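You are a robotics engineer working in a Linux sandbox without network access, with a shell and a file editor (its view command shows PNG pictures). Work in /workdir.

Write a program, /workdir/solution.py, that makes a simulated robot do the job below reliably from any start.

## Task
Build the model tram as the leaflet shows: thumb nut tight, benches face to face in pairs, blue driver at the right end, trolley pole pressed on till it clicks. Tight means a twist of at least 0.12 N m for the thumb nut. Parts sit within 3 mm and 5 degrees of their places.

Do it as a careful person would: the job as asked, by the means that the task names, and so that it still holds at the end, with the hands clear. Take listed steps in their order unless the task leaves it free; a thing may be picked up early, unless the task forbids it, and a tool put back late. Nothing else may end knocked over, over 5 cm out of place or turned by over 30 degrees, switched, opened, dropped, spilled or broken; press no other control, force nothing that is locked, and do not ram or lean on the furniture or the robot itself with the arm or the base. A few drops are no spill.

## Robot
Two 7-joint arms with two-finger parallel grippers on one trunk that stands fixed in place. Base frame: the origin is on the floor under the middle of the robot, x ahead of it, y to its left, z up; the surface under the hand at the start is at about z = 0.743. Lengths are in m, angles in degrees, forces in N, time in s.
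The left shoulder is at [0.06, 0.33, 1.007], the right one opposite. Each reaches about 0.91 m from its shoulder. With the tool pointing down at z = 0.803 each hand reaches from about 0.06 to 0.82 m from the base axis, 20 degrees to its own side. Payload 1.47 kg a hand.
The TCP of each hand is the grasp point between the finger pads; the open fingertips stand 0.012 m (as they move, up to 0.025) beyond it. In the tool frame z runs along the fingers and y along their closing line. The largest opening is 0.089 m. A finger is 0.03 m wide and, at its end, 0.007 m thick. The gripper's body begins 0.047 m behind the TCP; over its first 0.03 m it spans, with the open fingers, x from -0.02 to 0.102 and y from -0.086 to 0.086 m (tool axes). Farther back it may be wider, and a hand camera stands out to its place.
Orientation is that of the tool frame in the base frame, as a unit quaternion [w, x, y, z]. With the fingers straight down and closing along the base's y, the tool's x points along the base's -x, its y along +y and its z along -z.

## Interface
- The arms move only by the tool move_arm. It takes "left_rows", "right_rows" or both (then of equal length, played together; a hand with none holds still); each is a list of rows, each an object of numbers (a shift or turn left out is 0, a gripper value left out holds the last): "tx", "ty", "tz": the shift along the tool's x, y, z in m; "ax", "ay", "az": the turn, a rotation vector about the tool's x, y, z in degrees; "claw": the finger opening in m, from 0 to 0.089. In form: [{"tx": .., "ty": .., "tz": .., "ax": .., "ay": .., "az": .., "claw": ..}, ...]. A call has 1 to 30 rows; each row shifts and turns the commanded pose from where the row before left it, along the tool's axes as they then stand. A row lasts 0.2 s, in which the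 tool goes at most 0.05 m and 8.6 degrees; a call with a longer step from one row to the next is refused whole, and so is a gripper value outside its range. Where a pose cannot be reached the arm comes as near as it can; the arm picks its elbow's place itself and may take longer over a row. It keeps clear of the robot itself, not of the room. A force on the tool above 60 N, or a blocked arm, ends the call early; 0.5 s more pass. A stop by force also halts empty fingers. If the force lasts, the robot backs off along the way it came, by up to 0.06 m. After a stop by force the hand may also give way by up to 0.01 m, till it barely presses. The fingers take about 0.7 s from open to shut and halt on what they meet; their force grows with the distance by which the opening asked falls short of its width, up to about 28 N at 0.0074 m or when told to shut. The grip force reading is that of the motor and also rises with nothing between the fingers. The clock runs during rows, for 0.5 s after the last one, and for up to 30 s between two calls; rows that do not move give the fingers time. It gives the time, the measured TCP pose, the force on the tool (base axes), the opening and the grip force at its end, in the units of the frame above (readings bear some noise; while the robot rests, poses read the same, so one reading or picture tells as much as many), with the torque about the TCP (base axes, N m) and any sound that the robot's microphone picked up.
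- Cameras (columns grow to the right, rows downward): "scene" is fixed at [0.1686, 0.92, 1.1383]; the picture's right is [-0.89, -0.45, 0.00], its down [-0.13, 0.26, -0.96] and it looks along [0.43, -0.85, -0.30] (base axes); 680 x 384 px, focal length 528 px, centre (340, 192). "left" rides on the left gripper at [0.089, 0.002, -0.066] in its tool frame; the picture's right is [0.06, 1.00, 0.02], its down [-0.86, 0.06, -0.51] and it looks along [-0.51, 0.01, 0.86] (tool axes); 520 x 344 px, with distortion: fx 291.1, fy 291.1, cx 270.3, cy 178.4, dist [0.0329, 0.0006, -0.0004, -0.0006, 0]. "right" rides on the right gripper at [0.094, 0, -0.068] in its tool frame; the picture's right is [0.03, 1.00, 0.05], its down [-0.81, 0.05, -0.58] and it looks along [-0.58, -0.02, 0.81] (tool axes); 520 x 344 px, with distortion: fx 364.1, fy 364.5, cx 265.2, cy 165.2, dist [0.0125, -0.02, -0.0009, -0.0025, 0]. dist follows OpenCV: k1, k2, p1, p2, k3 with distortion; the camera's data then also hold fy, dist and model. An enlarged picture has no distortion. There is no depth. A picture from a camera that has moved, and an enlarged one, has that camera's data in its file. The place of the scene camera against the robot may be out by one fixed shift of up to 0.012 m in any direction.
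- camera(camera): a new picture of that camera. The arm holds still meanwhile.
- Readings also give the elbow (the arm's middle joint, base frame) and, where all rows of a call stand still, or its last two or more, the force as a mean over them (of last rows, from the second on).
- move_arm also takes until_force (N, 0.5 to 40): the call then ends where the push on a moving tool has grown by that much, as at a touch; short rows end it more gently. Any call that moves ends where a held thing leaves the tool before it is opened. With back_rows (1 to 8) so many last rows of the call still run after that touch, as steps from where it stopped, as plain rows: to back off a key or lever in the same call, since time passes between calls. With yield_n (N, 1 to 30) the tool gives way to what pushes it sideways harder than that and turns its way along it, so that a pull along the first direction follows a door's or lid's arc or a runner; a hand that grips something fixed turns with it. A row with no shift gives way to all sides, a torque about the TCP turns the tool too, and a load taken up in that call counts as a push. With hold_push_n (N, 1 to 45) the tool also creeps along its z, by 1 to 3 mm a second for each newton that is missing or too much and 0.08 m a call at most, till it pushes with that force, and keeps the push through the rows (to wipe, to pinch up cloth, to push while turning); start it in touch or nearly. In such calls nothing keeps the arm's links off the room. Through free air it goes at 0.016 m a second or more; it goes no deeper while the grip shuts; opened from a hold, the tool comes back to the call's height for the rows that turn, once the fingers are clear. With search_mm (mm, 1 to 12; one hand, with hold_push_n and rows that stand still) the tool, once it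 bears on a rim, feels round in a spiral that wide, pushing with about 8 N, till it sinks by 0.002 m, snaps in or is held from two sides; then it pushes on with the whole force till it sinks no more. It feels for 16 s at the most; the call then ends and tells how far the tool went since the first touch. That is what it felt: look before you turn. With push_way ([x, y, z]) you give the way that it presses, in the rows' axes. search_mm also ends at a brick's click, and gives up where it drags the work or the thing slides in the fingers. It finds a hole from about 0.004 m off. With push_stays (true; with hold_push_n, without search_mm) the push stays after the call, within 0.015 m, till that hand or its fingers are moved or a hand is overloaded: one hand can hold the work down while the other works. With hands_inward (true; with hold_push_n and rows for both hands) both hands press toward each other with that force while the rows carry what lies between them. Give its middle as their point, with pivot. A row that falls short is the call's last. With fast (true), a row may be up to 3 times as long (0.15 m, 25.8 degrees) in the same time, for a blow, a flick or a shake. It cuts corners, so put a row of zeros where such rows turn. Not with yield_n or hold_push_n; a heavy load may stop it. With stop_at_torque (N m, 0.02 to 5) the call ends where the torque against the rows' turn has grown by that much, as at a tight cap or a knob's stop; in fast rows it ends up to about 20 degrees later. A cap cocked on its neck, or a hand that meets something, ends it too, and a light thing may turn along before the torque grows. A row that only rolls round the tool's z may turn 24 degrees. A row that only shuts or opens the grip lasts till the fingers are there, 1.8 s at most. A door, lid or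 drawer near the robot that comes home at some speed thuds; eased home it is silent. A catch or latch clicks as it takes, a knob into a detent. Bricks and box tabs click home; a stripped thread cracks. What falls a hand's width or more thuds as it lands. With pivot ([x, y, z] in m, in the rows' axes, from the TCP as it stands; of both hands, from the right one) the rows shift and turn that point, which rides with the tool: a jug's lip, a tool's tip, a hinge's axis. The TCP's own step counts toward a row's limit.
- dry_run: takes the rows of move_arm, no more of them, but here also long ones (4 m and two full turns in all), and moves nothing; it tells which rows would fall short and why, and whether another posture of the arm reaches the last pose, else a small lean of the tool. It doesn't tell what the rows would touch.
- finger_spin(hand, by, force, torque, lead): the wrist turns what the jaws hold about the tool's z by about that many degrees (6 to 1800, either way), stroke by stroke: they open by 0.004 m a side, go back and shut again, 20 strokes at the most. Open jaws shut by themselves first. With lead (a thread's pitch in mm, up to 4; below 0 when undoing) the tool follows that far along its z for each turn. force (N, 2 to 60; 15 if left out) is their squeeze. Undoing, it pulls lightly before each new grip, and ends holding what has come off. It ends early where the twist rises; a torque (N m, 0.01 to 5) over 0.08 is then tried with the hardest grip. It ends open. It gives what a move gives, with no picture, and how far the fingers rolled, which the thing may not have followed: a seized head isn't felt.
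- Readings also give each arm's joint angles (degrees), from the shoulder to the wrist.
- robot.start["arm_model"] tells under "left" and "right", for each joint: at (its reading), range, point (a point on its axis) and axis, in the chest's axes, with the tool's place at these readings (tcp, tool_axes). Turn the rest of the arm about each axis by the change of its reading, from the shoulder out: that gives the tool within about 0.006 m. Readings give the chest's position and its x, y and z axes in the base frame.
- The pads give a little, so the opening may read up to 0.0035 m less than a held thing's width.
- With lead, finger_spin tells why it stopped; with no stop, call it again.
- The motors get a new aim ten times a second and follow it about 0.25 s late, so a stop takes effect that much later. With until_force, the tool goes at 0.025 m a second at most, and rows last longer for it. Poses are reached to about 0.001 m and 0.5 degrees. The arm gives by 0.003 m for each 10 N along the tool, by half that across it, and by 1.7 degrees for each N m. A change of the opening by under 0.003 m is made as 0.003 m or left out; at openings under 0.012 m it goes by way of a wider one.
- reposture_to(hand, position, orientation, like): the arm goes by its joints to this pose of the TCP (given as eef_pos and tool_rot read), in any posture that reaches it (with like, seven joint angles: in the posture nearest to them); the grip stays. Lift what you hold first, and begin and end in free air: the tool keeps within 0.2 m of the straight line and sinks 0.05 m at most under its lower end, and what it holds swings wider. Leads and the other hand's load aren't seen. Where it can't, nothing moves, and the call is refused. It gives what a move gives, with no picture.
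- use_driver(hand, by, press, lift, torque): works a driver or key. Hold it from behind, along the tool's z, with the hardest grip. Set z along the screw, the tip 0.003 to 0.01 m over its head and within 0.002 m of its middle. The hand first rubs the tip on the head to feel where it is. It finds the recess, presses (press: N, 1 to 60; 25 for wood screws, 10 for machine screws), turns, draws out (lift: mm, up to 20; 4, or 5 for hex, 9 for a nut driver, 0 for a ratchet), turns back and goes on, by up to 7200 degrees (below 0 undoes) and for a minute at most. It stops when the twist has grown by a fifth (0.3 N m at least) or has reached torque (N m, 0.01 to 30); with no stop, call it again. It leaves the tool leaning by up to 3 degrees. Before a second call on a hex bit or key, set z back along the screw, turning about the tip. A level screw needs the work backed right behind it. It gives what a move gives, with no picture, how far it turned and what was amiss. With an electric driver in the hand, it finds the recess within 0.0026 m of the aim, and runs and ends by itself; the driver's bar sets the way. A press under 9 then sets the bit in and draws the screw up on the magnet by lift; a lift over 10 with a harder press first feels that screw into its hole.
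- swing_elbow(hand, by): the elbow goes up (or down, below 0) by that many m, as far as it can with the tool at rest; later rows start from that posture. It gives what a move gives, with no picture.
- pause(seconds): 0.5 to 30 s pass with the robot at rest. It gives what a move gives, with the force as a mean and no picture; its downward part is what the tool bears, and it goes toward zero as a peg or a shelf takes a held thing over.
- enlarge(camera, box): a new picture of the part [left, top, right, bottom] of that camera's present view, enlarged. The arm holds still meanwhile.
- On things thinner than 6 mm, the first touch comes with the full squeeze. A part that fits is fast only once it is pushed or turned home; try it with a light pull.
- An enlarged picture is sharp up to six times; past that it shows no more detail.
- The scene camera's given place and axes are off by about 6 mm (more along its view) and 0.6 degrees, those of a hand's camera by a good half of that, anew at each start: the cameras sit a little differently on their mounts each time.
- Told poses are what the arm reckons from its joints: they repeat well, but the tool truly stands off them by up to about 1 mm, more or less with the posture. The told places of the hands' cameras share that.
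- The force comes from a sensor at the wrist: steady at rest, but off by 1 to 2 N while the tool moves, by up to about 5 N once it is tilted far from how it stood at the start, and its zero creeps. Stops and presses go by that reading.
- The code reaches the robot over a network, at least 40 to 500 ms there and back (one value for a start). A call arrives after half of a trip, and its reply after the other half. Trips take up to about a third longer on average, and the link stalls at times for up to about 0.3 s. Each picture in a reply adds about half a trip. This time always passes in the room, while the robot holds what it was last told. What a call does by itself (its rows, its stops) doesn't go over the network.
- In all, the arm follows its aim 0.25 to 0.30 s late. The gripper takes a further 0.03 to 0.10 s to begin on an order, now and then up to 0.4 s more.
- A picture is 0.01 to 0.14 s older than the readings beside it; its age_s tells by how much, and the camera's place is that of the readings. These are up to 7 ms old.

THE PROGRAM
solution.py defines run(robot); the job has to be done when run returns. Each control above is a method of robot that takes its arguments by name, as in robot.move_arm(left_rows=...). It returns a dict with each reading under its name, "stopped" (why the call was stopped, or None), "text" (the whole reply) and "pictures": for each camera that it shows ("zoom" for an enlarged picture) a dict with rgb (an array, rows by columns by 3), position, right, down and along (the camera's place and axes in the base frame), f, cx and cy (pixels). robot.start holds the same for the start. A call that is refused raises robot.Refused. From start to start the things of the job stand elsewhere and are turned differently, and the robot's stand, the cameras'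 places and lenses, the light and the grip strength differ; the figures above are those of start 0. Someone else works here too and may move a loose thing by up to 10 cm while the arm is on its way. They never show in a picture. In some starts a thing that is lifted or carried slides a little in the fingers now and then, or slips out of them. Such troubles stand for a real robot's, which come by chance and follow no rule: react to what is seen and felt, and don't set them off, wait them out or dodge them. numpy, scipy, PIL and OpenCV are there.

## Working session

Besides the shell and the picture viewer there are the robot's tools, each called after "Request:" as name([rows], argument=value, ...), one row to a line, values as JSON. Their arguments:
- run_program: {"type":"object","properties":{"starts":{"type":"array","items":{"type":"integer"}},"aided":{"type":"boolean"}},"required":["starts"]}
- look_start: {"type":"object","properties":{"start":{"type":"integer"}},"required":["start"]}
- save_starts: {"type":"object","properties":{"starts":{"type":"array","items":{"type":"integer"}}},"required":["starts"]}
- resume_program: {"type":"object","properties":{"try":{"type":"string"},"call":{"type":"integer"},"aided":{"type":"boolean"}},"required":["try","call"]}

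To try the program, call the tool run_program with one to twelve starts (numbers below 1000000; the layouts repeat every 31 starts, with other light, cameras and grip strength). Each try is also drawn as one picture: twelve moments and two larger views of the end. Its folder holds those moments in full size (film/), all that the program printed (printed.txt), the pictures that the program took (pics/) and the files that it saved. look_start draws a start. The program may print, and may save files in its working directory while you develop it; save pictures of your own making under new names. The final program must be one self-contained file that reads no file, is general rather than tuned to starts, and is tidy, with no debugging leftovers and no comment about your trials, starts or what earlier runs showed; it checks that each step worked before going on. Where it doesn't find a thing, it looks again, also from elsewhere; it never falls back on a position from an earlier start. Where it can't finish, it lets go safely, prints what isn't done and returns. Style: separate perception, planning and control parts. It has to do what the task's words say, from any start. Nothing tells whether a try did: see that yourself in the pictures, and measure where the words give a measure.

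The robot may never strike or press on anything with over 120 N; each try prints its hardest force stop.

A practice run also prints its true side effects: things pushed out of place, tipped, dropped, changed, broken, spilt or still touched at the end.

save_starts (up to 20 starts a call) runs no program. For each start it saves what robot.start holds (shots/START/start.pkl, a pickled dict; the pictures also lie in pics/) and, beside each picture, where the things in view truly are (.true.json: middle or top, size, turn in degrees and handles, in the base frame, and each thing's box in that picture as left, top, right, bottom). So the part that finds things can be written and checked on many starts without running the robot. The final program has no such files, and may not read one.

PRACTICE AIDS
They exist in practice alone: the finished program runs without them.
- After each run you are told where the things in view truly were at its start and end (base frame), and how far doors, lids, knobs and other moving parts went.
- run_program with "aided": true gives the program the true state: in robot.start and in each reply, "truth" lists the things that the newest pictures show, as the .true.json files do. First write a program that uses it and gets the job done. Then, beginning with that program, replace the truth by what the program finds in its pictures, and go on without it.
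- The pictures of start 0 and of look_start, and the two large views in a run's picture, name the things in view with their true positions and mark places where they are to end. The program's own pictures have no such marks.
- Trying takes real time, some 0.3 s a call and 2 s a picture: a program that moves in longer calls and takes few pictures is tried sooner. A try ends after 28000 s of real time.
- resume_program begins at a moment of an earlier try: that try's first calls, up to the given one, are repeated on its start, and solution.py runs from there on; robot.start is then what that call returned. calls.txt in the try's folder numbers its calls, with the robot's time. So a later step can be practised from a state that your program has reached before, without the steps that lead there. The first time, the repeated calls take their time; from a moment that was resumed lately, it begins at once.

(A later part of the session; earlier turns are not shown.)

```bash
cd /workdir && python3 dev/sl.py 046_start109 | cut -c1-700 | tail -12; cat dev/build.py; cat dev/log.py; cat dev/drop.py
```

```text
  [352] SETBACK the nut lies a little differently 1
 |352 L:nut 6 p14 6 sk-0.54 |437 R:bench |465 L:bench |496 R:bench |523 R:bench |547 L:drive 4 |586 R:passe DROP lost pin- pin |646 R:passe-ROUGH
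  [656] SETBACK the fingers did not close on the passenger 1
 pin- pin |696 R:passe-ROUGH
  [706] SETBACK the fingers did not close on the passenger 1
 pin- pin |747 R:passe-ROUGH pin |778 L:passe-mv61 pin |819 R:passe |856 L:side |881 L:side DROP lost pin pin
  [933] SETBACK there is no way to get at the side 1
 pin pin
  [971] SETBACK there is no way to get at the side 1
 pin pin
  [1019] END real 2324 cpu 236 elbow -0.4229

import sys,glob,pickle,zlib,base64,ast,builtins,symtable
# usage: build.py [extra files appended...] [RUNDIR:N to embed saved state]
src=''.join(open(f).read() for f in sorted(glob.glob('/workdir/src/*.py')))
for f in sys.argv[1:]:
    if ':' in f:
        d,n=f.split(':'); d=glob.glob(f'/workdir/runs/{d}*')[0]; st={**{v['n']:v['state'] for v in pickle.load(open(d+'/views.pkl','rb'))},**pickle.load(open(d+'/states.pkl','rb'))}[int(n)]
        src+=f'\nSTATE_N={n}\nSTATE={base64.b64encode(zlib.compress(pickle.dumps(st)))!r}\n'
    else: src+='\n\n'+open(f).read()
open('/workdir/solution.py','w').write(src); g={'__name__':'__main__'}; exec(compile(src,'solution.py','exec'),g); print(len(src.splitlines()),'lines')
def walk(t):
    for s in t.get_symbols():
        if t.get_name()!='top' and s.is_global() and s.is_referenced() and s.get_name() not in g and not hasattr(builtins,s.get_name()) and s.get_name() not in('STATE','STATE_N','experiment'): print('UNDEFINED',s.get_name(),'in',t.get_name())
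    for c in t.get_children(): walk(c)
walk(symtable.symtable(src,'s','exec'))


# ---------------- dev logging ----------------
import pickle, time, traceback, sys, base64, zlib
np.set_printoptions(precision=2,suppress=True,linewidth=220)
_L={'n':0,'t':0,'views':[],'truth':{}}
def log(*a): print(f"[{_L['n']} {_L['t']:.0f}s]",*a,file=_L['f'],flush=True)
class Proxy:
    def __init__(s,r): s._r=r; s.start=r.start; s.Refused=r.Refused
    def __getattr__(s,name):
        def call(**k):
            _L['n']+=1
            try: r=getattr(s._r,name)(**k)
            except s.Refused as e: log('REFUSED',name,e); raise
            _L['t']=r.get('time_s',_L['t']); tr=r.get('truth'); _L['last']=r
            if tr: _L['truth']=tr; _L['truths'].append((_L['n'],tr))
            std=('time_s','left_','right_','chest','truth','left joints allow','right joints allow')
            extra=[l for l in r['text'].splitlines() if l.strip() and not l.startswith(std)]
            if name in('finger_spin',) or name=='dry_run' and 'every row is in reach' not in r['text'] or name=='move_arm' and (r['stopped'] and 'until_force' not in k and 'stop_at_torque' not in k or any(w in ' '.join(extra) for w in ('heard','reach','left the','leant','search','slid'))): log('   <',name,' | '.join(extra)[:420])
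            if name=='reposture_to': log('   reposture',k['hand'],np.round(k['like']),'from',_L['job'].rig.arms[k['hand']].joints.round(),'to',np.round(r[k['hand']+'_joint angles']),'miss',1000*(np.array(r[k['hand']+'_eef_pos'])-k['position']),extra)
            if 'right_elbow' in r: _L['elbow']=min(_L.get('elbow',0),r['right_elbow'][1])
            if 'hold_push_n' in k: log('   < pushed',k['hold_push_n'],*[(r[s+'_ft_force'],r[s+'_eef_pos'][2]) for s in SIDES if s+'_rows' in k])
            return r
        return call
def _wrap(cls,name,before=None,after=None):
    old=getattr(cls,name)
    def new(*a,**k):
        if before: before(*a,**k)
        r=old(*a,**k)
        if after: after(r,*a,**k)
        return r
    setattr(cls,name,new)
def _pack(b): return b and (b.kind,b.pose,None if b.shape is SHAPES.get(b.kind) else [(s.points,s.paint) for s in b.shape.solids],b.examined)
def _unpack(p):
    if not p: return None
    b=Body(p[0],p[1],p[2] and Shape([Solid(*s) for s in p[2]])); b.examined=p[3]; return b
def _state(job):
    w=job.world; t=w.table
    return dict(loose=[_pack(b) for b in w.loose],model={k:_pack(b) for k,b in w.model.items()},reserved=[_pack(b) for b in w.reserved],table=(t.level,t.frame,t.low,t.high,_pack(t.leaflet)),
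      arms={s:dict(aim=a.aim,correction=a.correction,green=a.green,load=_pack(a.load),width=a.width) for s,a in job.rig.arms.items()})
def _restore(job,st):
    w=job.world; t=w.table; w.loose=[_unpack(p) for p in st['loose']]; w.model={k:_unpack(p) for k,p in st['model'].items()}; w.reserved=[_unpack(p) for p in st['reserved']]
    t.level,t.frame,t.low,t.high,l=st['table']; t.leaflet=_unpack(l)
    for s,d in st['arms'].items(): job.rig.arms[s].__dict__.update(d); job.rig.arms[s].load=_unpack(d['load'])
def _pic(v,a,*_):
    v.n=_L['n']; _L['views'].append(dict(n=v.n,side=a.side,f=v.f,cx=v.centre[0]+.5,cy=v.centre[1]+.5,pose=v.pose,tool=a.pose,opening=a.opening,green=v.green,tag=sys._getframe(2).f_code.co_name,state=_state(_L['job']),truth=_L['truth']))
_wrap(Arm,'picture',after=_pic)
def _fit(r,f,body,views,*a,**k):
    who=sys._getframe(2).f_code.co_name
    if who!='__init__':
        g=gap(f.pose,body.pose,body.shape.middle); log(f'    fit {who} {body.kind} q={f.quality:.2f} n={f.count}',f.axes.T@g)
_wrap(Fit,'__init__',after=_fit)
_wrap(World,'note',before=lambda w,b: log('    note',b.kind,b.middle.round(),round(heading(b.pose[:,0])),b.pose[2,:3]))
_wrap(Job,'__init__',after=lambda r,j,*a: _L.update(job=j))
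_wrap(Job,'move',before=lambda j,p,seat=None: p and log('PLAN',seat and seat.name,p.side,p.body.kind,p.body.middle.round(),f'cost {p.cost:.1f} w{p.width} lean {angle_between((p.body.pose@p.grip)[:3,2],-Z):.0f}','up',p.body.pose[2,:3].round(1),p.manner.upper() if p.manner!='exact' else 'seat' if p.goal is None else f'handover {p.goal[:3,3].round()}' if p.onward else f'{p.goal[:3,3].round()} {p.goal[2,:3].round(1)} to {angle_between((p.goal@p.grip)[:3,2],-Z):.0f}'))
_wrap(Job,'recover',before=lambda j,s: log('SETBACK',s[-1],len(s)))
_wrap(Job,'advance',before=lambda j,s: _L['states'].__setitem__(_L['n'],_state(j)))
_wrap(Hands,'_height',after=lambda r,h,a,s: log(f'  HEIGHT {s.name} {r:.2f} F',a.force,'T',a.torque,'off',apply(inv(h.world.place_of(s)),a.carried.pose[:3,3])))
_wrap(Hands,'_grasp',after=lambda r,h,a,p: log(f'  grasp {a.opening:.1f}/{p.width}',gap(a.load.pose,inv(p.grip)),a.force))
_wrap(Arm,'settle',after=lambda r,a,g,t=3: t>1 and log('    settled',gap(a.pose,g),'offset',a.offset))
_wrap(Eyes,'_calibrate',after=lambda r,e,a,f: log('CAL',a.side,round(r,2),gap(a.correction,np.eye(4))))
_wrap(Table,'outline',after=lambda r,T: log('TABLE',round(heading(T.frame[:,0]),1),T.frame[:2,3],T.low,T.high,T.leaflet and T.leaflet.middle))
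_wrap(Arm,'twist',before=lambda a,*_,**k: setattr(a,'_f',a.force),after=lambda r,a,an,*_,**k: (k or an==4) and log('    spun',a.pose[:3,3],round(a.opening,1),a._f,a.force,a.torque,a.roll,a.stopped and a.stopped[:17],_L['last'][OTHER[a.side]+'_ft_force']))
_wrap(Arm,'feel',after=lambda r,a,g,s,f=4: a.load and s<2 and log('    felt',r,f'{a.pose[2,3]-g[2,3]:.2f} above goal; xy',(a.pose-g)[:2,3],'F',a.force))
_wrap(Hands,'_slip_in',after=lambda r,h,a,s,e,l,_: log('    slipped in: F',a.force,'at',apply(inv(h.world.place_of(s)),a.carried.pose[:3,3])))
_wrap(Eyes,'_pin_down',after=lambda r,e,k,s,sp,kn: (log('  PIN',k,s.round(),round(sp),r and (r.middle.round(),r.pose[2,:3].round(2)),round(_L.get('score',0),2)),_L['pins'].append(([v['n'] for v in _L['views'][-3:]],k,s,sp,[_pack(b) for b in kn],_pack(r)))))
_wrap(Sighting,'__init__',after=lambda r,s,*a,**k: _L.update(score=s.score))
_wrap(Eyes,'inspect_model',before=lambda e:_L.update(insp=len(e.world.unchecked)),after=lambda r,e: _L['insp'] and log('INSPECTED',_L['insp'],[b.kind for b in r]))
_wrap(Eyes,'_is_seated_after_all',after=lambda r,e,s: log('SECOND LOOK',s.name,r))
_wrap(World,'loosen',before=lambda w,s: log('LOOSEN',s.name))
_wrap(Eyes,'floor_skew',after=lambda r,*a: log(f'SKEW {r:.2f}'))
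_ms=mark_strength
def mark_strength(*a):
    r=_ms(*a); log('    mark',a[1].kind,r); return r
_sw=swivelled
def swivelled(v,p):
    r=_sw(v,p); log('    swivel',gap(r,p.pose)[5],'to place',gap(r,_L['job'].world.place_of(SEATS[-1]))[5]); return r
_run=run
def run(robot):
    _L.update(f=open('log.txt','w'),states={},n=0,views=[],truths=[],pins=[]); t0=time.time()
    try:
        if 'STATE' in globals():
            _L['n']=STATE_N; job=Job(Proxy(robot)); _restore(job,pickle.loads(zlib.decompress(base64.b64decode(STATE))))
            if 'experiment' in globals(): experiment(job)
            else:
                try:
                    for seat in SEATS:
                        if seat.name not in job.world.model: job.persist(functools.partial(job.advance,seat))
                    job.persist(functools.partial(job.hands.press_on,SEATS[-1]),5)
                except GiveUp as e: print('Giving up',e)
                job.finish()
        else: _run(Proxy(robot))
    except Exception:
        log(traceback.format_exc()); print(traceback.format_exc()[-1200:])
    finally:
        log('END real',round(time.time()-t0),'cpu',round(time.process_time()),'elbow',_L.get('elbow'),'MB',__import__('resource').getrusage(0).ru_maxrss>>10)
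        pickle.dump(_L['views'],open('views.pkl','wb')); pickle.dump(_L['states'],open('states.pkl','wb')); pickle.dump(_L['pins'],open('pins.pkl','wb'))
# dev only: lets go of a carried part at a random point, once for each seat, to practise the recovery
_D={'rng':None,'done':set(),'seat':None}
_travel=Arm.travel
def _dropping_travel(arm,poses,table):
    rng=_D['rng']=_D['rng'] or (_D['seat'] and np.random.default_rng(int(abs(table.level*1000))))
    if arm.load and _D['seat'] and _D['seat'] not in _D['done']:
        _D['done'].add(_D['seat'])
        if rng.random()<DROP_RATE:
            k=int(rng.integers(3,len(poses)+1)) if len(poses)>3 else len(poses); part=list(poses[:k])
            if k>3: _travel(arm,part[:-2],table); part=part[-2:]
            if rng.random()<.5: part[-1]=shift(z=10)@part[-1]@turn(rng.uniform(-15,15,3)*(1,1,0))
            rows=rows_through(arm.aim,part,25)+[{}]*3; rows[max(0,len(rows)-6)]['claw']=min(.088,arm.opening/1000+.02); arm.aim=part[-1]
            arm.play(rows); log('DROPPED',arm.load.kind,arm.carried.middle.round(),k,len(poses)); arm.stopped='left the tool'; arm.check_grip()
    _travel(arm,poses,table)
Arm.travel=_dropping_travel
DROP_RATE=0.25
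_wrap(Job,'advance',before=lambda j,s:_D.update(seat=s.name))
```

```bash
cd /workdir && ls runs | awk -F_ '$1>=36' | tr '\n' ' '; python3 dev/build.py dev/log.py; cp -r src /tmp/src_051; df -h /workdir | tail -1; du -sh runs
```

```text
036_start10 036_start11 036_start12 036_start35 036_start36 036_start37 036_start8 036_start9 037_start36 038_start36 039_start11 039_start35 039_start36 039_start37 039_start8 039_start9 040_start36 041_start36 042_start36 043_start13 043_start14 043_start15 043_start16 043_start17 043_start18 044_start18 045_start19 045_start20 045_start21 045_start22 045_start23 045_start24 045_start25 045_start26 045_start27 045_start28 045_start29 045_start30 046_start101 046_start103 046_start104 046_start106 046_start107 046_start109 046_start110 046_start20 046_start29 046_start93 046_start94 046_start95 048_start107 049_start107 050_start104 3207 lines
/dev/vda        252G  4.5G   77G   6% /
3.0G	runs
```

Request:
run_program(starts=[94,95,29,127,128,129,130,131,132,133,135,136], aided=true)

```text
start 94: the program ran to its end; ended at 1668 s after 1028 calls; force stops 0; side effects: none; picture: runs/051_start94/film.png
truly, at the start (base frame, m): cobbled plinth middle [0.738, -0.174, 0.767], turned -98.0 degrees; wheelset middle [0.707, -0.585, 0.746], turned 94.0 degrees; wheelset middle [0.704, 0.384, 0.746], turned -79.0 degrees; tram truck middle [0.556, 0.065, 0.748], turned 177.0 degrees; tram floor middle [0.577, -0.11, 0.739], turned -89.0 degrees; tram bench middle [0.502, -0.304, 0.75], turned 2.0 degrees; tram bench middle [0.545, -0.32, 0.75], turned 129.0 degrees; tram bench middle [0.55, -0.463, 0.75], turned 143.0 degrees; tram bench middle [0.505, -0.458, 0.75], turned 151.0 degrees; driver figure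 middle [0.675, -0.342, 0.755], turned 127.0 degrees; passenger figure middle [0.481, -0.347, 0.755], turned -70.0 degrees; tram side middle [0.673, 0.178, 0.767], turned -97.0 degrees; tram side middle [0.717, 0.173, 0.767], turned 83.0 degrees; tram cab middle [0.618, -0.364, 0.763], turned -86.0 degrees; tram cab middle [0.562, -0.544, 0.763], turned 121.0 degrees; tram roof middle [0.882, 0.251, 0.751], turned 148.0 degrees
truly, at the end (base frame, m): cobbled plinth middle [0.559, -0.123, 0.767], turned -98.0 degrees; wheelset middle [0.564, -0.091, 0.763], turned 82.0 degrees; tram truck middle [0.559, -0.123, 0.772], turned 82.0 degrees; tram floor middle [0.559, -0.123, 0.783], turned 82.0 degrees; tram bench middle [0.563, -0.099, 0.797], turned 82.0 degrees; tram bench middle [0.552, -0.177, 0.797], turned 82.0 degrees; tram bench middle [0.556, -0.147, 0.797], turned -98.0 degrees; tram bench middle [0.567, -0.07, 0.797], turned -98.0 degrees; passenger figure middle [0.569, -0.05, 0.802], turned -4.0 degrees; tram side middle [0.58, -0.127, 0.81], turned 82.0 degrees; tram side middle [0.538, -0.12, 0.811], turned -98.0 degrees; tram cab middle [0.546, -0.218, 0.81], turned -98.0 degrees; tram cab middle [0.572, -0.029, 0.81], turned 82.0 degrees; tram roof middle [0.558, -0.123, 0.848], turned 82.0 degrees; destination box middle [0.545, -0.216, 0.849], turned 82.0 degrees; destination box middle [0.572, -0.03, 0.849], turned 82.0 degrees
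Not done: near side, right cab, left cab, pressing the trolley pole on

start 95: the program ran to its end; ended at 1760 s after 1048 calls; force stops 0; side effects: none; picture: runs/051_start95/film.png
truly, at the start (base frame, m): cobbled plinth middle [0.646, 0.052, 0.768], turned 126.0 degrees; wheelset middle [0.346, 0.359, 0.747], turned -34.0 degrees; wheelset middle [0.528, -0.208, 0.747], turned -83.0 degrees; tram truck middle [0.381, 0.205, 0.749], turned 96.0 degrees; tram floor middle [0.469, -0.01, 0.74], turned -92.0 degrees; tram bench middle [0.616, -0.132, 0.751], turned -180.0 degrees; tram bench middle [0.442, -0.297, 0.751], turned -147.0 degrees; tram bench middle [0.73, -0.196, 0.751], turned -140.0 degrees; tram bench middle [0.462, -0.441, 0.751], turned -156.0 degrees; driver figure middle [0.462, -0.166, 0.756], turned 82.0 degrees; passenger figure middle [0.416, -0.332, 0.756], turned 112.0 degrees; tram side middle [0.515, 0.268, 0.768], turned -59.0 degrees; tram side middle [0.552, 0.291, 0.768], turned 121.0 degrees; tram cab middle [0.385, -0.492, 0.764], turned 170.0 degrees; tram cab middle [0.651, -0.19, 0.764], turned 149.0 degrees; tram roof middle [0.779, 0.364, 0.752], turned -63.0 degrees
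truly, at the end (base frame, m): cobbled plinth middle [0.596, 0.014, 0.768], turned 95.0 degrees; wheelset middle [0.6, -0.018, 0.764], turned -85.0 degrees; tram truck middle [0.596, 0.014, 0.773], turned -85.0 degrees; tram floor middle [0.596, 0.014, 0.784], turned -85.0 degrees; tram bench middle [0.601, -0.04, 0.798], turned 95.0 degrees; tram bench middle [0.598, -0.01, 0.798], turned -85.0 degrees; driver figure middle [0.589, 0.087, 0.803], turned 162.0 degrees; passenger figure middle [0.603, -0.06, 0.803], turned 0.0 degrees; tram side middle [0.575, 0.012, 0.811], turned -85.0 degrees; tram side middle [0.617, 0.015, 0.811], turned 96.0 degrees; tram cab middle [0.605, -0.081, 0.811], turned -84.0 degrees; tram cab middle [0.587, 0.108, 0.811], turned 96.0 degrees; tram roof middle [0.596, 0.013, 0.849], turned 96.0 degrees; destination box middle [0.606, -0.08, 0.85], turned 95.0 degrees; destination box middle [0.587, 0.107, 0.85], turned 95.0 degrees; trolley pole middle [0.599, -0.013, 0.881], turned 95.0 degrees
Setback: the nut lies a little differently
Not done: far side, right cab, left cab, pressing the trolley pole on

start 29: the program ran to its end; ended at 2315 s after 1277 calls; force stops 0; side effects: none; picture: runs/051_start29/film.png
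truly, at the start (base frame, m): cobbled plinth middle [0.736, 0.001, 0.768], turned 2.0 degrees; wheelset middle [0.564, -0.211, 0.747], turned 125.0 degrees; wheelset middle [0.703, 0.466, 0.747], turned 22.0 degrees; tram truck middle [0.526, 0.14, 0.749], turned 157.0 degrees; tram floor middle [0.497, -0.027, 0.74], turned 77.0 degrees; tram bench middle [0.757, -0.262, 0.751], turned -36.0 degrees; tram bench middle [0.688, -0.115, 0.751], turned 10.0 degrees; tram bench middle [0.542, -0.35, 0.751], turned 7.0 degrees; tram bench middle [0.5, -0.251, 0.751], turned 63.0 degrees; driver figure middle [0.684, 0.384, 0.756], turned -10.0 degrees; passenger figure middle [0.503, -0.176, 0.756], turned 26.0 degrees; tram side middle [0.651, 0.179, 0.768], turned -69.0 degrees; tram side middle [0.692, 0.195, 0.768], turned 111.0 degrees; tram cab middle [0.824, -0.188, 0.764], turned 88.0 degrees; tram cab middle [0.6, -0.287, 0.764], turned -32.0 degrees; tram roof middle [0.921, 0.293, 0.752], turned 85.0 degrees
truly, at the end (base frame, m): cobbled plinth middle [0.679, -0.105, 0.768], turned -75.0 degrees; wheelset middle [0.672, -0.073, 0.764], turned -75.0 degrees; wheelset middle [0.688, -0.135, 0.764], turned -75.0 degrees; tram truck middle [0.679, -0.104, 0.773], turned -75.0 degrees; tram floor middle [0.679, -0.104, 0.784], turned -74.0 degrees; tram bench middle [0.694, -0.156, 0.798], turned 106.0 degrees; tram bench middle [0.665, -0.053, 0.798], turned -74.0 degrees; tram bench middle [0.673, -0.081, 0.798], turned 106.0 degrees; tram bench middle [0.686, -0.127, 0.798], turned -74.0 degrees; driver figure middle [0.699, -0.175, 0.803], turned 82.0 degrees; passenger figure middle [0.659, -0.032, 0.803], turned 117.0 degrees; tram side middle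 [0.659, -0.11, 0.811], turned -74.0 degrees; tram side middle [0.699, -0.098, 0.811], turned 106.0 degrees; tram cab middle [0.653, -0.012, 0.811], turned 106.0 degrees; tram cab middle [0.704, -0.196, 0.811], turned -74.0 degrees; tram roof middle [0.679, -0.106, 0.849], turned 106.0 degrees
Setback: the nut lies a little differently
Setback: the fingers met something on their way to the roof
Setback: the fingers met something on their way to the roof
Setback: the left arm fell short
Setback: the fingers met something on their way to the roof
Setback: the fingers met something on their way to the roof
Not done: right cab, pressing the trolley pole on

start 127: the program ran to its end; ended at 4215 s after 2179 calls; force stops 0; side effects: none; picture: runs/051_start127/film.png
truly, at the start (base frame, m): cobbled plinth middle [0.716, 0.035, 0.764], turned -84.0 degrees; wheelset middle [0.706, 0.231, 0.743], turned 75.0 degrees; wheelset middle [0.602, -0.322, 0.743], turned 116.0 degrees; tram truck middle [0.411, 0.339, 0.745], turned -54.0 degrees; tram floor middle [0.488, 0.104, 0.736], turned 93.0 degrees; tram bench middle [0.397, -0.141, 0.746], turned 9.0 degrees; tram bench middle [0.399, -0.036, 0.746], turned -87.0 degrees; tram bench middle [0.547, -0.381, 0.746], turned 82.0 degrees; tram bench middle [0.44, -0.288, 0.746], turned 68.0 degrees; driver figure middle [0.447, -0.168, 0.751], turned -50.0 degrees; passenger figure middle [0.535, -0.045, 0.751], turned -173.0 degrees; tram side middle [0.519, 0.35, 0.764], turned -70.0 degrees; tram side middle [0.56, 0.365, 0.764], turned 110.0 degrees; tram cab middle [0.499, -0.253, 0.76], turned -141.0 degrees; tram cab middle [0.431, -0.234, 0.76], turned -120.0 degrees; tram roof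 middle [0.675, 0.401, 0.747], turned 84.0 degrees
truly, at the end (base frame, m): cobbled plinth middle [0.604, 0.114, 0.764], turned -86.0 degrees; wheelset middle [0.602, 0.146, 0.76], turned -86.0 degrees; tram truck middle [0.604, 0.114, 0.769], turned 94.0 degrees; tram floor middle [0.604, 0.114, 0.78], turned -86.0 degrees; tram bench middle [0.6, 0.167, 0.793], turned -86.0 degrees; tram bench middle [0.603, 0.137, 0.793], turned 94.0 degrees; tram bench middle [0.606, 0.09, 0.793], turned -86.0 degrees; tram bench middle [0.609, 0.061, 0.793], turned 94.0 degrees; driver figure middle [0.61, 0.041, 0.798], turned -145.0 degrees; passenger figure middle [0.599, 0.187, 0.798], turned 57.0 degrees; tram side middle [0.583, 0.113, 0.807], turned -85.0 degrees; tram side middle [0.626, 0.115, 0.807], turned 94.0 degrees; tram cab middle [0.597, 0.209, 0.807], turned 94.0 degrees; tram cab middle [0.612, 0.019, 0.807], turned -86.0 degrees; tram roof middle [0.604, 0.114, 0.844], turned -86.0 degrees; destination box middle [0.612, 0.02, 0.845], turned 94.0 degrees
Setback: the model is not where it was
Setback: the cab slipped out of the fingers
Setback: the cab slipped out of the fingers
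Setback: the pole slipped out of the fingers
Setback: the fingers did not close on the pole
Setback: the fingers did not close on the pole
Setback: the pole slipped out of the fingers
Setback: the fingers did not close on the side
Setback: the side is not where it was
Setback: no side can be found
Setback: the side is not where it was
Setback: no side can be found
Setback: the right arm has no way to its goal
Setback: the right arm has no way to its goal
Setback: the right arm has no way to its goal
Setback: the right arm has no way to its goal
Setback: the right arm has no way to its goal
Setback: the right arm has no way to its goal
Setback: the right arm has no way to its goal
Setback: the right arm has no way to its goal
Setback: the right arm has no way to its goal
Setback: the right arm has no way to its goal
Setback: the right arm has no way to its goal
Setback: the right arm has no way to its goal
Setback: the right arm has no way to its goal
Setback: the right arm has no way to its goal
Setback: the right arm has no way to its goal
Setback: the right arm has no way to its goal
Setback: the right arm has no way to its goal
Setback: the right arm has no way to its goal
Giving up: a step keeps failing
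Not done: trolley pole, pressing the trolley pole on

start 128: the program ran to its end; ended at 1781 s after 1030 calls; force stops 0; side effects: none; picture: runs/051_start128/film.png
truly, at the start (base frame, m): cobbled plinth middle [0.609, -0.002, 0.772], turned 78.0 degrees; wheelset middle [0.758, 0.323, 0.751], turned 158.0 degrees; wheelset middle [0.481, -0.238, 0.751], turned 98.0 degrees; tram truck middle [0.428, 0.285, 0.753], turned -99.0 degrees; tram floor middle [0.41, 0.018, 0.744], turned -90.0 degrees; tram bench middle [0.371, -0.391, 0.754], turned -167.0 degrees; tram bench middle [0.486, -0.074, 0.754], turned -1.0 degrees; tram bench middle [0.614, -0.362, 0.754], turned -112.0 degrees; tram bench middle [0.478, -0.412, 0.754], turned 168.0 degrees; driver figure middle [0.436, -0.196, 0.76], turned 121.0 degrees; passenger figure middle [0.554, 0.479, 0.76], turned 165.0 degrees; tram side middle [0.531, 0.309, 0.772], turned -97.0 degrees; tram side middle [0.575, 0.304, 0.772], turned 83.0 degrees; tram cab middle [0.524, -0.315, 0.768], turned 173.0 degrees; tram cab middle [0.681, -0.192, 0.768], turned 55.0 degrees; tram roof middle [0.666, 0.43, 0.755], turned -69.0 degrees
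truly, at the end (base frame, m): cobbled plinth middle [0.606, -0.002, 0.772], turned 78.0 degrees; wheelset middle [0.614, 0.029, 0.768], turned -102.0 degrees; tram truck middle [0.607, -0.002, 0.777], turned -102.0 degrees; tram floor middle [0.607, -0.002, 0.788], turned 78.0 degrees; tram bench middle [0.618, 0.051, 0.801], turned -102.0 degrees; tram bench middle [0.602, -0.026, 0.801], turned -102.0 degrees; tram bench middle [0.612, 0.021, 0.801], turned 78.0 degrees; tram bench middle [0.596, -0.055, 0.801], turned 78.0 degrees; passenger figure middle [0.592, -0.075, 0.806], turned 57.0 degrees; tram side middle [0.628, -0.006, 0.815], turned 78.0 degrees; tram side middle [0.586, 0.003, 0.815], turned -102.0 degrees; tram cab middle [0.627, 0.091, 0.815], turned 78.0 degrees; tram cab middle [0.587, -0.095, 0.815], turned -102.0 degrees; tram roof middle [0.608, -0.002, 0.852], turned -102.0 degrees; destination box middle [0.627, 0.09, 0.853], turned -102.0 degrees; destination box middle [0.588, -0.094, 0.853], turned -102.0 degrees
Not done: far side, right cab, left cab, pressing the trolley pole on

start 129: the program ran to its end; ended at 2063 s after 1316 calls; force stops 0; side effects: none; picture: runs/051_start129/film.png
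truly, at the start (base frame, m): cobbled plinth middle [0.622, 0.175, 0.766], turned 16.0 degrees; wheelset middle [0.563, -0.242, 0.745], turned -34.0 degrees; wheelset middle [0.368, 0.369, 0.745], turned 51.0 degrees; tram truck middle [0.614, 0.349, 0.747], turned 143.0 degrees; tram floor middle [0.435, 0.317, 0.738], turned -102.0 degrees; tram bench middle [0.505, 0.048, 0.748], turned 38.0 degrees; tram bench middle [0.469, -0.072, 0.748], turned -99.0 degrees; tram bench middle [0.406, -0.106, 0.748], turned 158.0 degrees; tram bench middle [0.8, -0.073, 0.748], turned -26.0 degrees; driver figure middle [0.486, -0.124, 0.753], turned 92.0 degrees; passenger figure middle [0.681, -0.251, 0.753], turned 93.0 degrees; tram side middle [0.556, 0.509, 0.766], turned -97.0 degrees; tram side middle [0.6, 0.504, 0.766], turned 83.0 degrees; tram cab middle [0.616, -0.031, 0.762], turned 88.0 degrees; tram cab middle [0.459, -0.264, 0.762], turned 111.0 degrees; tram roof middle [0.583, 0.663, 0.749], turned 6.0 degrees
truly, at the end (base frame, m): cobbled plinth middle [0.635, 0.17, 0.766], turned 15.0 degrees; wheelset middle [0.604, 0.162, 0.762], turned 16.0 degrees; tram truck middle [0.635, 0.17, 0.771], turned -164.0 degrees; tram floor middle [0.635, 0.169, 0.782], turned -165.0 degrees; tram bench middle [0.584, 0.155, 0.795], turned 15.0 degrees; tram bench middle [0.658, 0.175, 0.795], turned 15.0 degrees; tram bench middle [0.612, 0.163, 0.795], turned -165.0 degrees; tram bench middle [0.687, 0.184, 0.795], turned -165.0 degrees; passenger figure middle [0.565, 0.149, 0.8], turned -95.0 degrees; tram side middle [0.641, 0.149, 0.809], turned 16.0 degrees; tram side middle [0.63, 0.19, 0.809], turned -165.0 degrees; tram cab middle [0.727, 0.195,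 0.809], turned 16.0 degrees; tram cab middle [0.544, 0.144, 0.809], turned -164.0 degrees; tram roof middle [0.634, 0.17, 0.846], turned 16.0 degrees; destination box middle [0.544, 0.144, 0.847], turned 16.0 degrees; destination box middle [0.725, 0.195, 0.847], turned 16.0 degrees
Setback: the wheelset slipped out of the fingers
Setback: the floor slipped out of the fingers
Setback: the floor slipped out of the fingers
Setback: the floor slipped out of the fingers
Setback: the cab slipped out of the fingers
Setback: the box lies a little differently
Not done: right cab, left cab, pressing the trolley pole on

start 130: the program ran to its end; ended at 1863 s after 1103 calls; force stops 0; side effects: none; picture: runs/051_start130/film.png
truly, at the start (base frame, m): cobbled plinth middle [0.671, 0.017, 0.779], turned 129.0 degrees; wheelset middle [0.553, -0.327, 0.758], turned 141.0 degrees; wheelset middle [0.466, -0.238, 0.758], turned -96.0 degrees; tram truck middle [0.486, 0.225, 0.76], turned -45.0 degrees; tram floor middle [0.453, 0.041, 0.751], turned -96.0 degrees; tram bench middle [0.551, -0.418, 0.761], turned 98.0 degrees; tram bench middle [0.613, 0.443, 0.761], turned 123.0 degrees; tram bench middle [0.521, -0.279, 0.761], turned -100.0 degrees; tram bench middle [0.441, -0.186, 0.761], turned -87.0 degrees; driver figure middle [0.686, -0.25, 0.766], turned -170.0 degrees; passenger figure middle [0.403, -0.264, 0.766], turned 9.0 degrees; tram side middle [0.599, 0.271, 0.779], turned -89.0 degrees; tram side middle [0.643, 0.272, 0.779], turned 91.0 degrees; tram cab middle [0.562, -0.208, 0.775], turned -32.0 degrees; tram cab middle [0.5, -0.368, 0.775], turned -26.0 degrees; tram roof middle [0.734, 0.31, 0.762], turned -91.0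 degrees
truly, at the end (base frame, m): cobbled plinth middle [0.582, -0.015, 0.779], turned 82.0 degrees; tram truck middle [0.582, -0.015, 0.784], turned 83.0 degrees; tram floor middle [0.582, -0.015, 0.795], turned -97.0 degrees; tram bench middle [0.575, -0.068, 0.808], turned 83.0 degrees; tram bench middle [0.589, 0.038, 0.808], turned -97.0 degrees; tram bench middle [0.585, 0.008, 0.808], turned 83.0 degrees; driver figure middle [0.592, 0.058, 0.813], turned -110.0 degrees; passenger figure middle [0.573, -0.088, 0.813], turned -89.0 degrees; tram side middle [0.603, -0.018, 0.822], turned 83.0 degrees; tram side middle [0.562, -0.013, 0.822], turned -97.0 degrees; tram cab middle [0.595, 0.079, 0.822], turned 83.0 degrees; tram cab middle [0.571, -0.11, 0.822], turned -97.0 degrees; tram roof middle [0.583, -0.016, 0.859], turned -97.0 degrees; destination box middle [0.595, 0.078, 0.86], turned 83.0 degrees; destination box middle [0.571, -0.109, 0.86], turned -97.0 degrees; trolley pole middle [0.58, -0.042, 0.891], turned 84.0 degrees
Setback: the model is not where it was
Setback: the trolley pole slid too far in the fingers
Not done: far side, pressing the trolley pole on

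start 131: the program ran to its end; ended at 660 s after 430 calls; force stops 0; side effects: none; picture: runs/051_start131/film.png
truly, at the start (base frame, m): cobbled plinth middle [0.623, -0.021, 0.78], turned -79.0 degrees; wheelset middle [0.61, -0.36, 0.759], turned 125.0 degrees; wheelset middle [0.425, -0.472, 0.759], turned -81.0 degrees; tram truck middle [0.483, 0.136, 0.761], turned -18.0 degrees; tram floor middle [0.462, -0.069, 0.752], turned 80.0 degrees; tram bench middle [0.442, 0.234, 0.763], turned 89.0 degrees; tram bench middle [0.601, -0.266, 0.763], turned -142.0 degrees; tram bench middle [0.48, -0.342, 0.763], turned 11.0 degrees; tram bench middle [0.445, 0.514, 0.763], turned -92.0 degrees; driver figure middle [0.663, -0.269, 0.768], turned -105.0 degrees; passenger figure middle [0.539, -0.187, 0.768], turned -116.0 degrees; tram side middle [0.52, 0.32, 0.78], turned -72.0 degrees; tram side middle [0.562, 0.334, 0.78], turned 108.0 degrees; tram cab middle [0.439, -0.375, 0.776], turned -61.0 degrees; tram cab middle [0.571, -0.525, 0.776], turned -117.0 degrees; tram roof middle [0.772, 0.347, 0.764], turned 81.0 degrees
truly, at the end (base frame, m): cobbled plinth middle [0.622, -0.022, 0.78], turned -80.0 degrees; tram truck middle [0.623, -0.022, 0.785], turned -82.0 degrees; tram floor middle [0.623, -0.022, 0.796], turned -82.0 degrees; tram bench middle [0.442, 0.234, 0.763], turned 89.0 degrees; tram bench middle [0.601, -0.266, 0.763], turned -142.0 degrees; tram bench middle [0.48, -0.342, 0.763], turned 11.0 degrees; tram bench middle [0.445, 0.514, 0.763], turned -92.0 degrees; driver figure middle [0.663, -0.269, 0.768], turned -105.0 degrees; passenger figure middle [0.539, -0.187, 0.768], turned -116.0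 degrees; tram side middle [0.52, 0.32, 0.78], turned -72.0 degrees; tram side middle [0.562, 0.334, 0.78], turned 108.0 degrees; tram cab middle [0.439, -0.375, 0.776], turned -61.0 degrees; tram cab middle [0.571, -0.525, 0.776], turned -117.0 degrees; tram roof middle [0.772, 0.347, 0.764], turned 81.0 degrees; destination box middle [0.757, -0.074, 0.757], turned -1.0 degrees; destination box middle [0.56, -0.449, 0.757], turned 131.0 degrees
Setback: the wheelset slipped out of the fingers
Giving up: the thumb nut does not get tight
Not done: thumb nut, bench 1, bench 2, bench 3, bench 4, driver, passenger, near side, far side, right cab, left cab, roof, right destination box, left destination box, trolley pole, pressing the trolley pole on

start 132: the program ran to its end; ended at 1921 s after 1116 calls; force stops 0; side effects: none; picture: runs/051_start132/film.png
truly, at the start (base frame, m): cobbled plinth middle [0.59, -0.205, 0.763], turned 158.0 degrees; wheelset middle [0.396, 0.449, 0.742], turned -43.0 degrees; wheelset middle [0.597, -0.314, 0.742], turned -90.0 degrees; tram truck middle [0.731, 0.101, 0.744], turned 148.0 degrees; tram floor middle [0.389, -0.026, 0.735], turned 87.0 degrees; tram bench middle [0.392, -0.346, 0.745], turned 85.0 degrees; tram bench middle [0.347, -0.272, 0.745], turned -10.0 degrees; tram bench middle [0.566, 0.406, 0.745], turned 13.0 degrees; tram bench middle [0.321, -0.437, 0.745], turned -2.0 degrees; driver figure middle [0.389, -0.235, 0.751], turned -39.0 degrees; passenger figure middle [0.494, -0.303, 0.751], turned 163.0 degrees; tram side middle [0.509, 0.247, 0.763], turned -86.0 degrees; tram side middle [0.553, 0.249, 0.763], turned 94.0 degrees; tram cab middle [0.694, -0.044, 0.759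], turned 103.0 degrees; tram cab middle [0.427, -0.485, 0.759], turned -60.0 degrees; tram roof middle [0.73, 0.246, 0.746], turned -27.0 degrees
truly, at the end (base frame, m): cobbled plinth middle [0.552, 0.016, 0.763], turned 83.0 degrees; tram truck middle [0.552, 0.016, 0.768], turned -97.0 degrees; tram floor middle [0.552, 0.017, 0.779], turned -97.0 degrees; tram bench middle [0.556, 0.041, 0.792], turned 83.0 degrees; tram bench middle [0.546, -0.037, 0.792], turned 83.0 degrees; tram bench middle [0.549, -0.007, 0.792], turned -97.0 degrees; tram bench middle [0.559, 0.071, 0.792], turned -97.0 degrees; passenger figure middle [0.544, -0.056, 0.797], turned 45.0 degrees; tram side middle [0.531, 0.019, 0.806], turned -97.0 degrees; tram side middle [0.574, 0.014, 0.806], turned 83.0 degrees; tram cab middle [0.541, -0.078, 0.806], turned -97.0 degrees; tram cab middle [0.564, 0.111, 0.806], turned 83.0 degrees; tram roof middle [0.553, 0.017, 0.843], turned 83.0 degrees; destination box middle [0.538, -0.076, 0.847], turned 83.0 degrees; destination box middle [0.565, 0.11, 0.844], turned -97.0 degrees; trolley pole middle [0.55, -0.009, 0.876], turned 82.0 degrees
Setback: the model is not where it was
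Setback: the nut lies a little differently
Not done: far side, right cab, left cab, left destination box, pressing the trolley pole on

start 133: the program ran to its end; ended at 2187 s after 1368 calls; force stops 0; side effects: none; picture: runs/051_start133/film.png
truly, at the start (base frame, m): cobbled plinth middle [0.675, 0.028, 0.774], turned -67.0 degrees; wheelset middle [0.626, 0.481, 0.753], turned 134.0 degrees; wheelset middle [0.698, -0.14, 0.753], turned 84.0 degrees; tram truck middle [0.473, 0.267, 0.755], turned 110.0 degrees; tram floor middle [0.477, 0.033, 0.746], turned -96.0 degrees; tram bench middle [0.516, -0.109, 0.757], turned -1.0 degrees; tram bench middle [0.547, 0.053, 0.757], turned 84.0 degrees; tram bench middle [0.817, 0.109, 0.757], turned 151.0 degrees; tram bench middle [0.598, -0.323, 0.757], turned -51.0 degrees; driver figure middle [0.501, -0.264, 0.762], turned 16.0 degrees; passenger figure middle [0.616, -0.232, 0.762], turned -21.0 degrees; tram side middle [0.56, 0.347, 0.774], turned -96.0 degrees; tram side middle [0.603, 0.342, 0.774], turned 84.0 degrees; tram cab middle [0.84, -0.212, 0.77], turned 178.0 degrees; tram cab middle [0.572, -0.093, 0.77], turned 137.0 degrees; tram roof middle [0.784, 0.46, 0.758], turned 146.0 degrees
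truly, at the end (base frame, m): cobbled plinth middle [0.726, 0.114, 0.774], turned -112.0 degrees; wheelset middle [0.712, 0.085, 0.77], turned -111.0 degrees; tram truck middle [0.725, 0.114, 0.779], turned -112.0 degrees; tram floor middle [0.725, 0.114, 0.79], turned 69.0 degrees; tram bench middle [0.734, 0.137, 0.804], turned 69.0 degrees; tram bench middle [0.745, 0.164, 0.804], turned -111.0 degrees; tram bench middle [0.706, 0.064, 0.804], turned 69.0 degrees; tram bench middle [0.717, 0.091, 0.804], turned -111.0 degrees; driver figure middle [0.698, 0.045, 0.809], turned -172.0 degrees; passenger figure middle [0.759, -0.078, 0.748], turned 150.0 degrees; tram side middle [0.56, 0.347, 0.774], turned -96.0 degrees; tram side middle [0.603, 0.342, 0.774], turned 84.0 degrees; tram cab middle [0.84, -0.212, 0.77], turned 178.0 degrees; tram cab middle [0.572, -0.093, 0.77], turned 137.0 degrees; tram roof middle [0.784, 0.46, 0.758], turned 146.0 degrees; destination box middle [0.64, -0.311, 0.751], turned 167.0 degrees
Setback: the model is not where it was
Giving up: a step keeps failing
Not done: passenger, near side, far side, right cab, left cab, roof, right destination box, left destination box, trolley pole, pressing the trolley pole on

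start 135: the program ran to its end; ended at 1947 s after 1232 calls; force stops 0; side effects: none; picture: runs/051_start135/film.png
truly, at the start (base frame, m): cobbled plinth middle [0.661, -0.146, 0.768], turned 98.0 degrees; wheelset middle [0.365, -0.242, 0.747], turned -113.0 degrees; wheelset middle [0.521, -0.374, 0.747], turned 23.0 degrees; tram truck middle [0.53, -0.07, 0.749], turned 114.0 degrees; tram floor middle [0.435, -0.044, 0.74], turned -94.0 degrees; tram bench middle [0.595, 0.1, 0.75], turned 85.0 degrees; tram bench middle [0.835, -0.314, 0.75], turned -3.0 degrees; tram bench middle [0.514, 0.399, 0.75], turned 129.0 degrees; tram bench middle [0.433, -0.268, 0.75], turned -36.0 degrees; driver figure middle [0.499, -0.528, 0.756], turned -61.0 degrees; passenger figure middle [0.421, -0.196, 0.756], turned 29.0 degrees; tram side middle [0.525, 0.206, 0.768], turned -94.0 degrees; tram side middle [0.569, 0.203, 0.768], turned 86.0 degrees; tram cab middle [0.532, -0.435, 0.764], turned 134.0 degrees; tram cab middle [0.484, -0.287, 0.764], turned -47.0 degrees; tram roof middle [0.679, 0.12, 0.751], turned -102.0 degrees
truly, at the end (base frame, m): cobbled plinth middle [0.661, -0.146, 0.768], turned 98.0 degrees; tram truck middle [0.662, -0.146, 0.773], turned 98.0 degrees; tram floor middle [0.661, -0.146, 0.784], turned -83.0 degrees; tram bench middle [0.669, -0.2, 0.797], turned 98.0 degrees; tram bench middle [0.654, -0.093, 0.797], turned -83.0 degrees; tram bench middle [0.659, -0.122, 0.797], turned 97.0 degrees; tram bench middle [0.665, -0.169, 0.797], turned -82.0 degrees; driver figure middle [0.652, -0.072, 0.803], turned 23.0 degrees; passenger figure middle [0.671, -0.22, 0.803], turned -166.0 degrees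; tram side middle [0.683, -0.143, 0.811], turned 97.0 degrees; tram side middle [0.638, -0.149, 0.811], turned -83.0 degrees; tram cab middle [0.673, -0.24, 0.811], turned -83.0 degrees; tram cab middle [0.649, -0.051, 0.811], turned 98.0 degrees; tram roof middle [0.661, -0.145, 0.848], turned 98.0 degrees; destination box middle [0.649, -0.051, 0.849], turned 98.0 degrees; destination box middle [0.674, -0.238, 0.849], turned -82.0 degrees
Setback: the wheelset slipped out of the fingers
Setback: the passenger slipped out of the fingers
Setback: the side slipped out of the fingers
Not done: far side, right cab, left cab, pressing the trolley pole on

start 136: the program ran to its end; ended at 2264 s after 1424 calls; force stops 0; side effects: none; picture: runs/051_start136/film.png
truly, at the start (base frame, m): cobbled plinth middle [0.686, 0.079, 0.769], turned 46.0 degrees; wheelset middle [0.65, 0.568, 0.748], turned -168.0 degrees; wheelset middle [0.533, -0.181, 0.748], turned -125.0 degrees; tram truck middle [0.635, 0.294, 0.75], turned 6.0 degrees; tram floor middle [0.493, 0.127, 0.741], turned -93.0 degrees; tram bench middle [0.48, -0.243, 0.751], turned -39.0 degrees; tram bench middle [0.571, -0.157, 0.751], turned -58.0 degrees; tram bench middle [0.624, -0.405, 0.751], turned 17.0 degrees; tram bench middle [0.6, -0.114, 0.751], turned 142.0 degrees; driver figure middle [0.565, -0.336, 0.757], turned 21.0 degrees; passenger figure middle [0.538, -0.415, 0.757], turned -22.0 degrees; tram side middle [0.571, 0.433, 0.769], turned -93.0 degrees; tram side middle [0.615, 0.431, 0.769], turned 87.0 degrees; tram cab middle [0.512, -0.109, 0.765], turned -85.0 degrees; tram cab middle [0.518, -0.307, 0.765], turned 1.0 degrees; tram roof middle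 [0.798, 0.39, 0.752], turned 2.0 degrees
truly, at the end (base frame, m): cobbled plinth middle [0.617, 0.078, 0.769], turned 91.0 degrees; wheelset middle [0.618, 0.046, 0.765], turned -89.0 degrees; tram truck middle [0.617, 0.078, 0.774], turned 90.0 degrees; tram floor middle [0.617, 0.078, 0.785], turned -90.0 degrees; tram bench middle [0.618, 0.102, 0.798], turned 90.0 degrees; tram bench middle [0.617, 0.132, 0.798], turned -90.0 degrees; tram bench middle [0.617, 0.024, 0.798], turned 90.0 degrees; driver figure middle [0.617, 0.152, 0.804], turned -12.0 degrees; passenger figure middle [0.617, 0.004, 0.804], turned -121.0 degrees; tram side middle [0.638, 0.078, 0.812], turned 90.0 degrees; tram side middle [0.596, 0.078, 0.812], turned -90.0 degrees; tram cab middle [0.617, 0.173, 0.812], turned 90.0 degrees; tram cab middle [0.617, -0.018, 0.812], turned -90.0 degrees; tram roof middle [0.616, 0.077, 0.849], turned 90.0 degrees; destination box middle [0.616, -0.017, 0.85], turned 90.0 degrees; destination box middle [0.617, 0.171, 0.85], turned 90.0 degrees
Setback: the near side does not go in
Setback: the side slipped out of the fingers
Not done: far side, right cab, left cab, pressing the trolley pole on
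```

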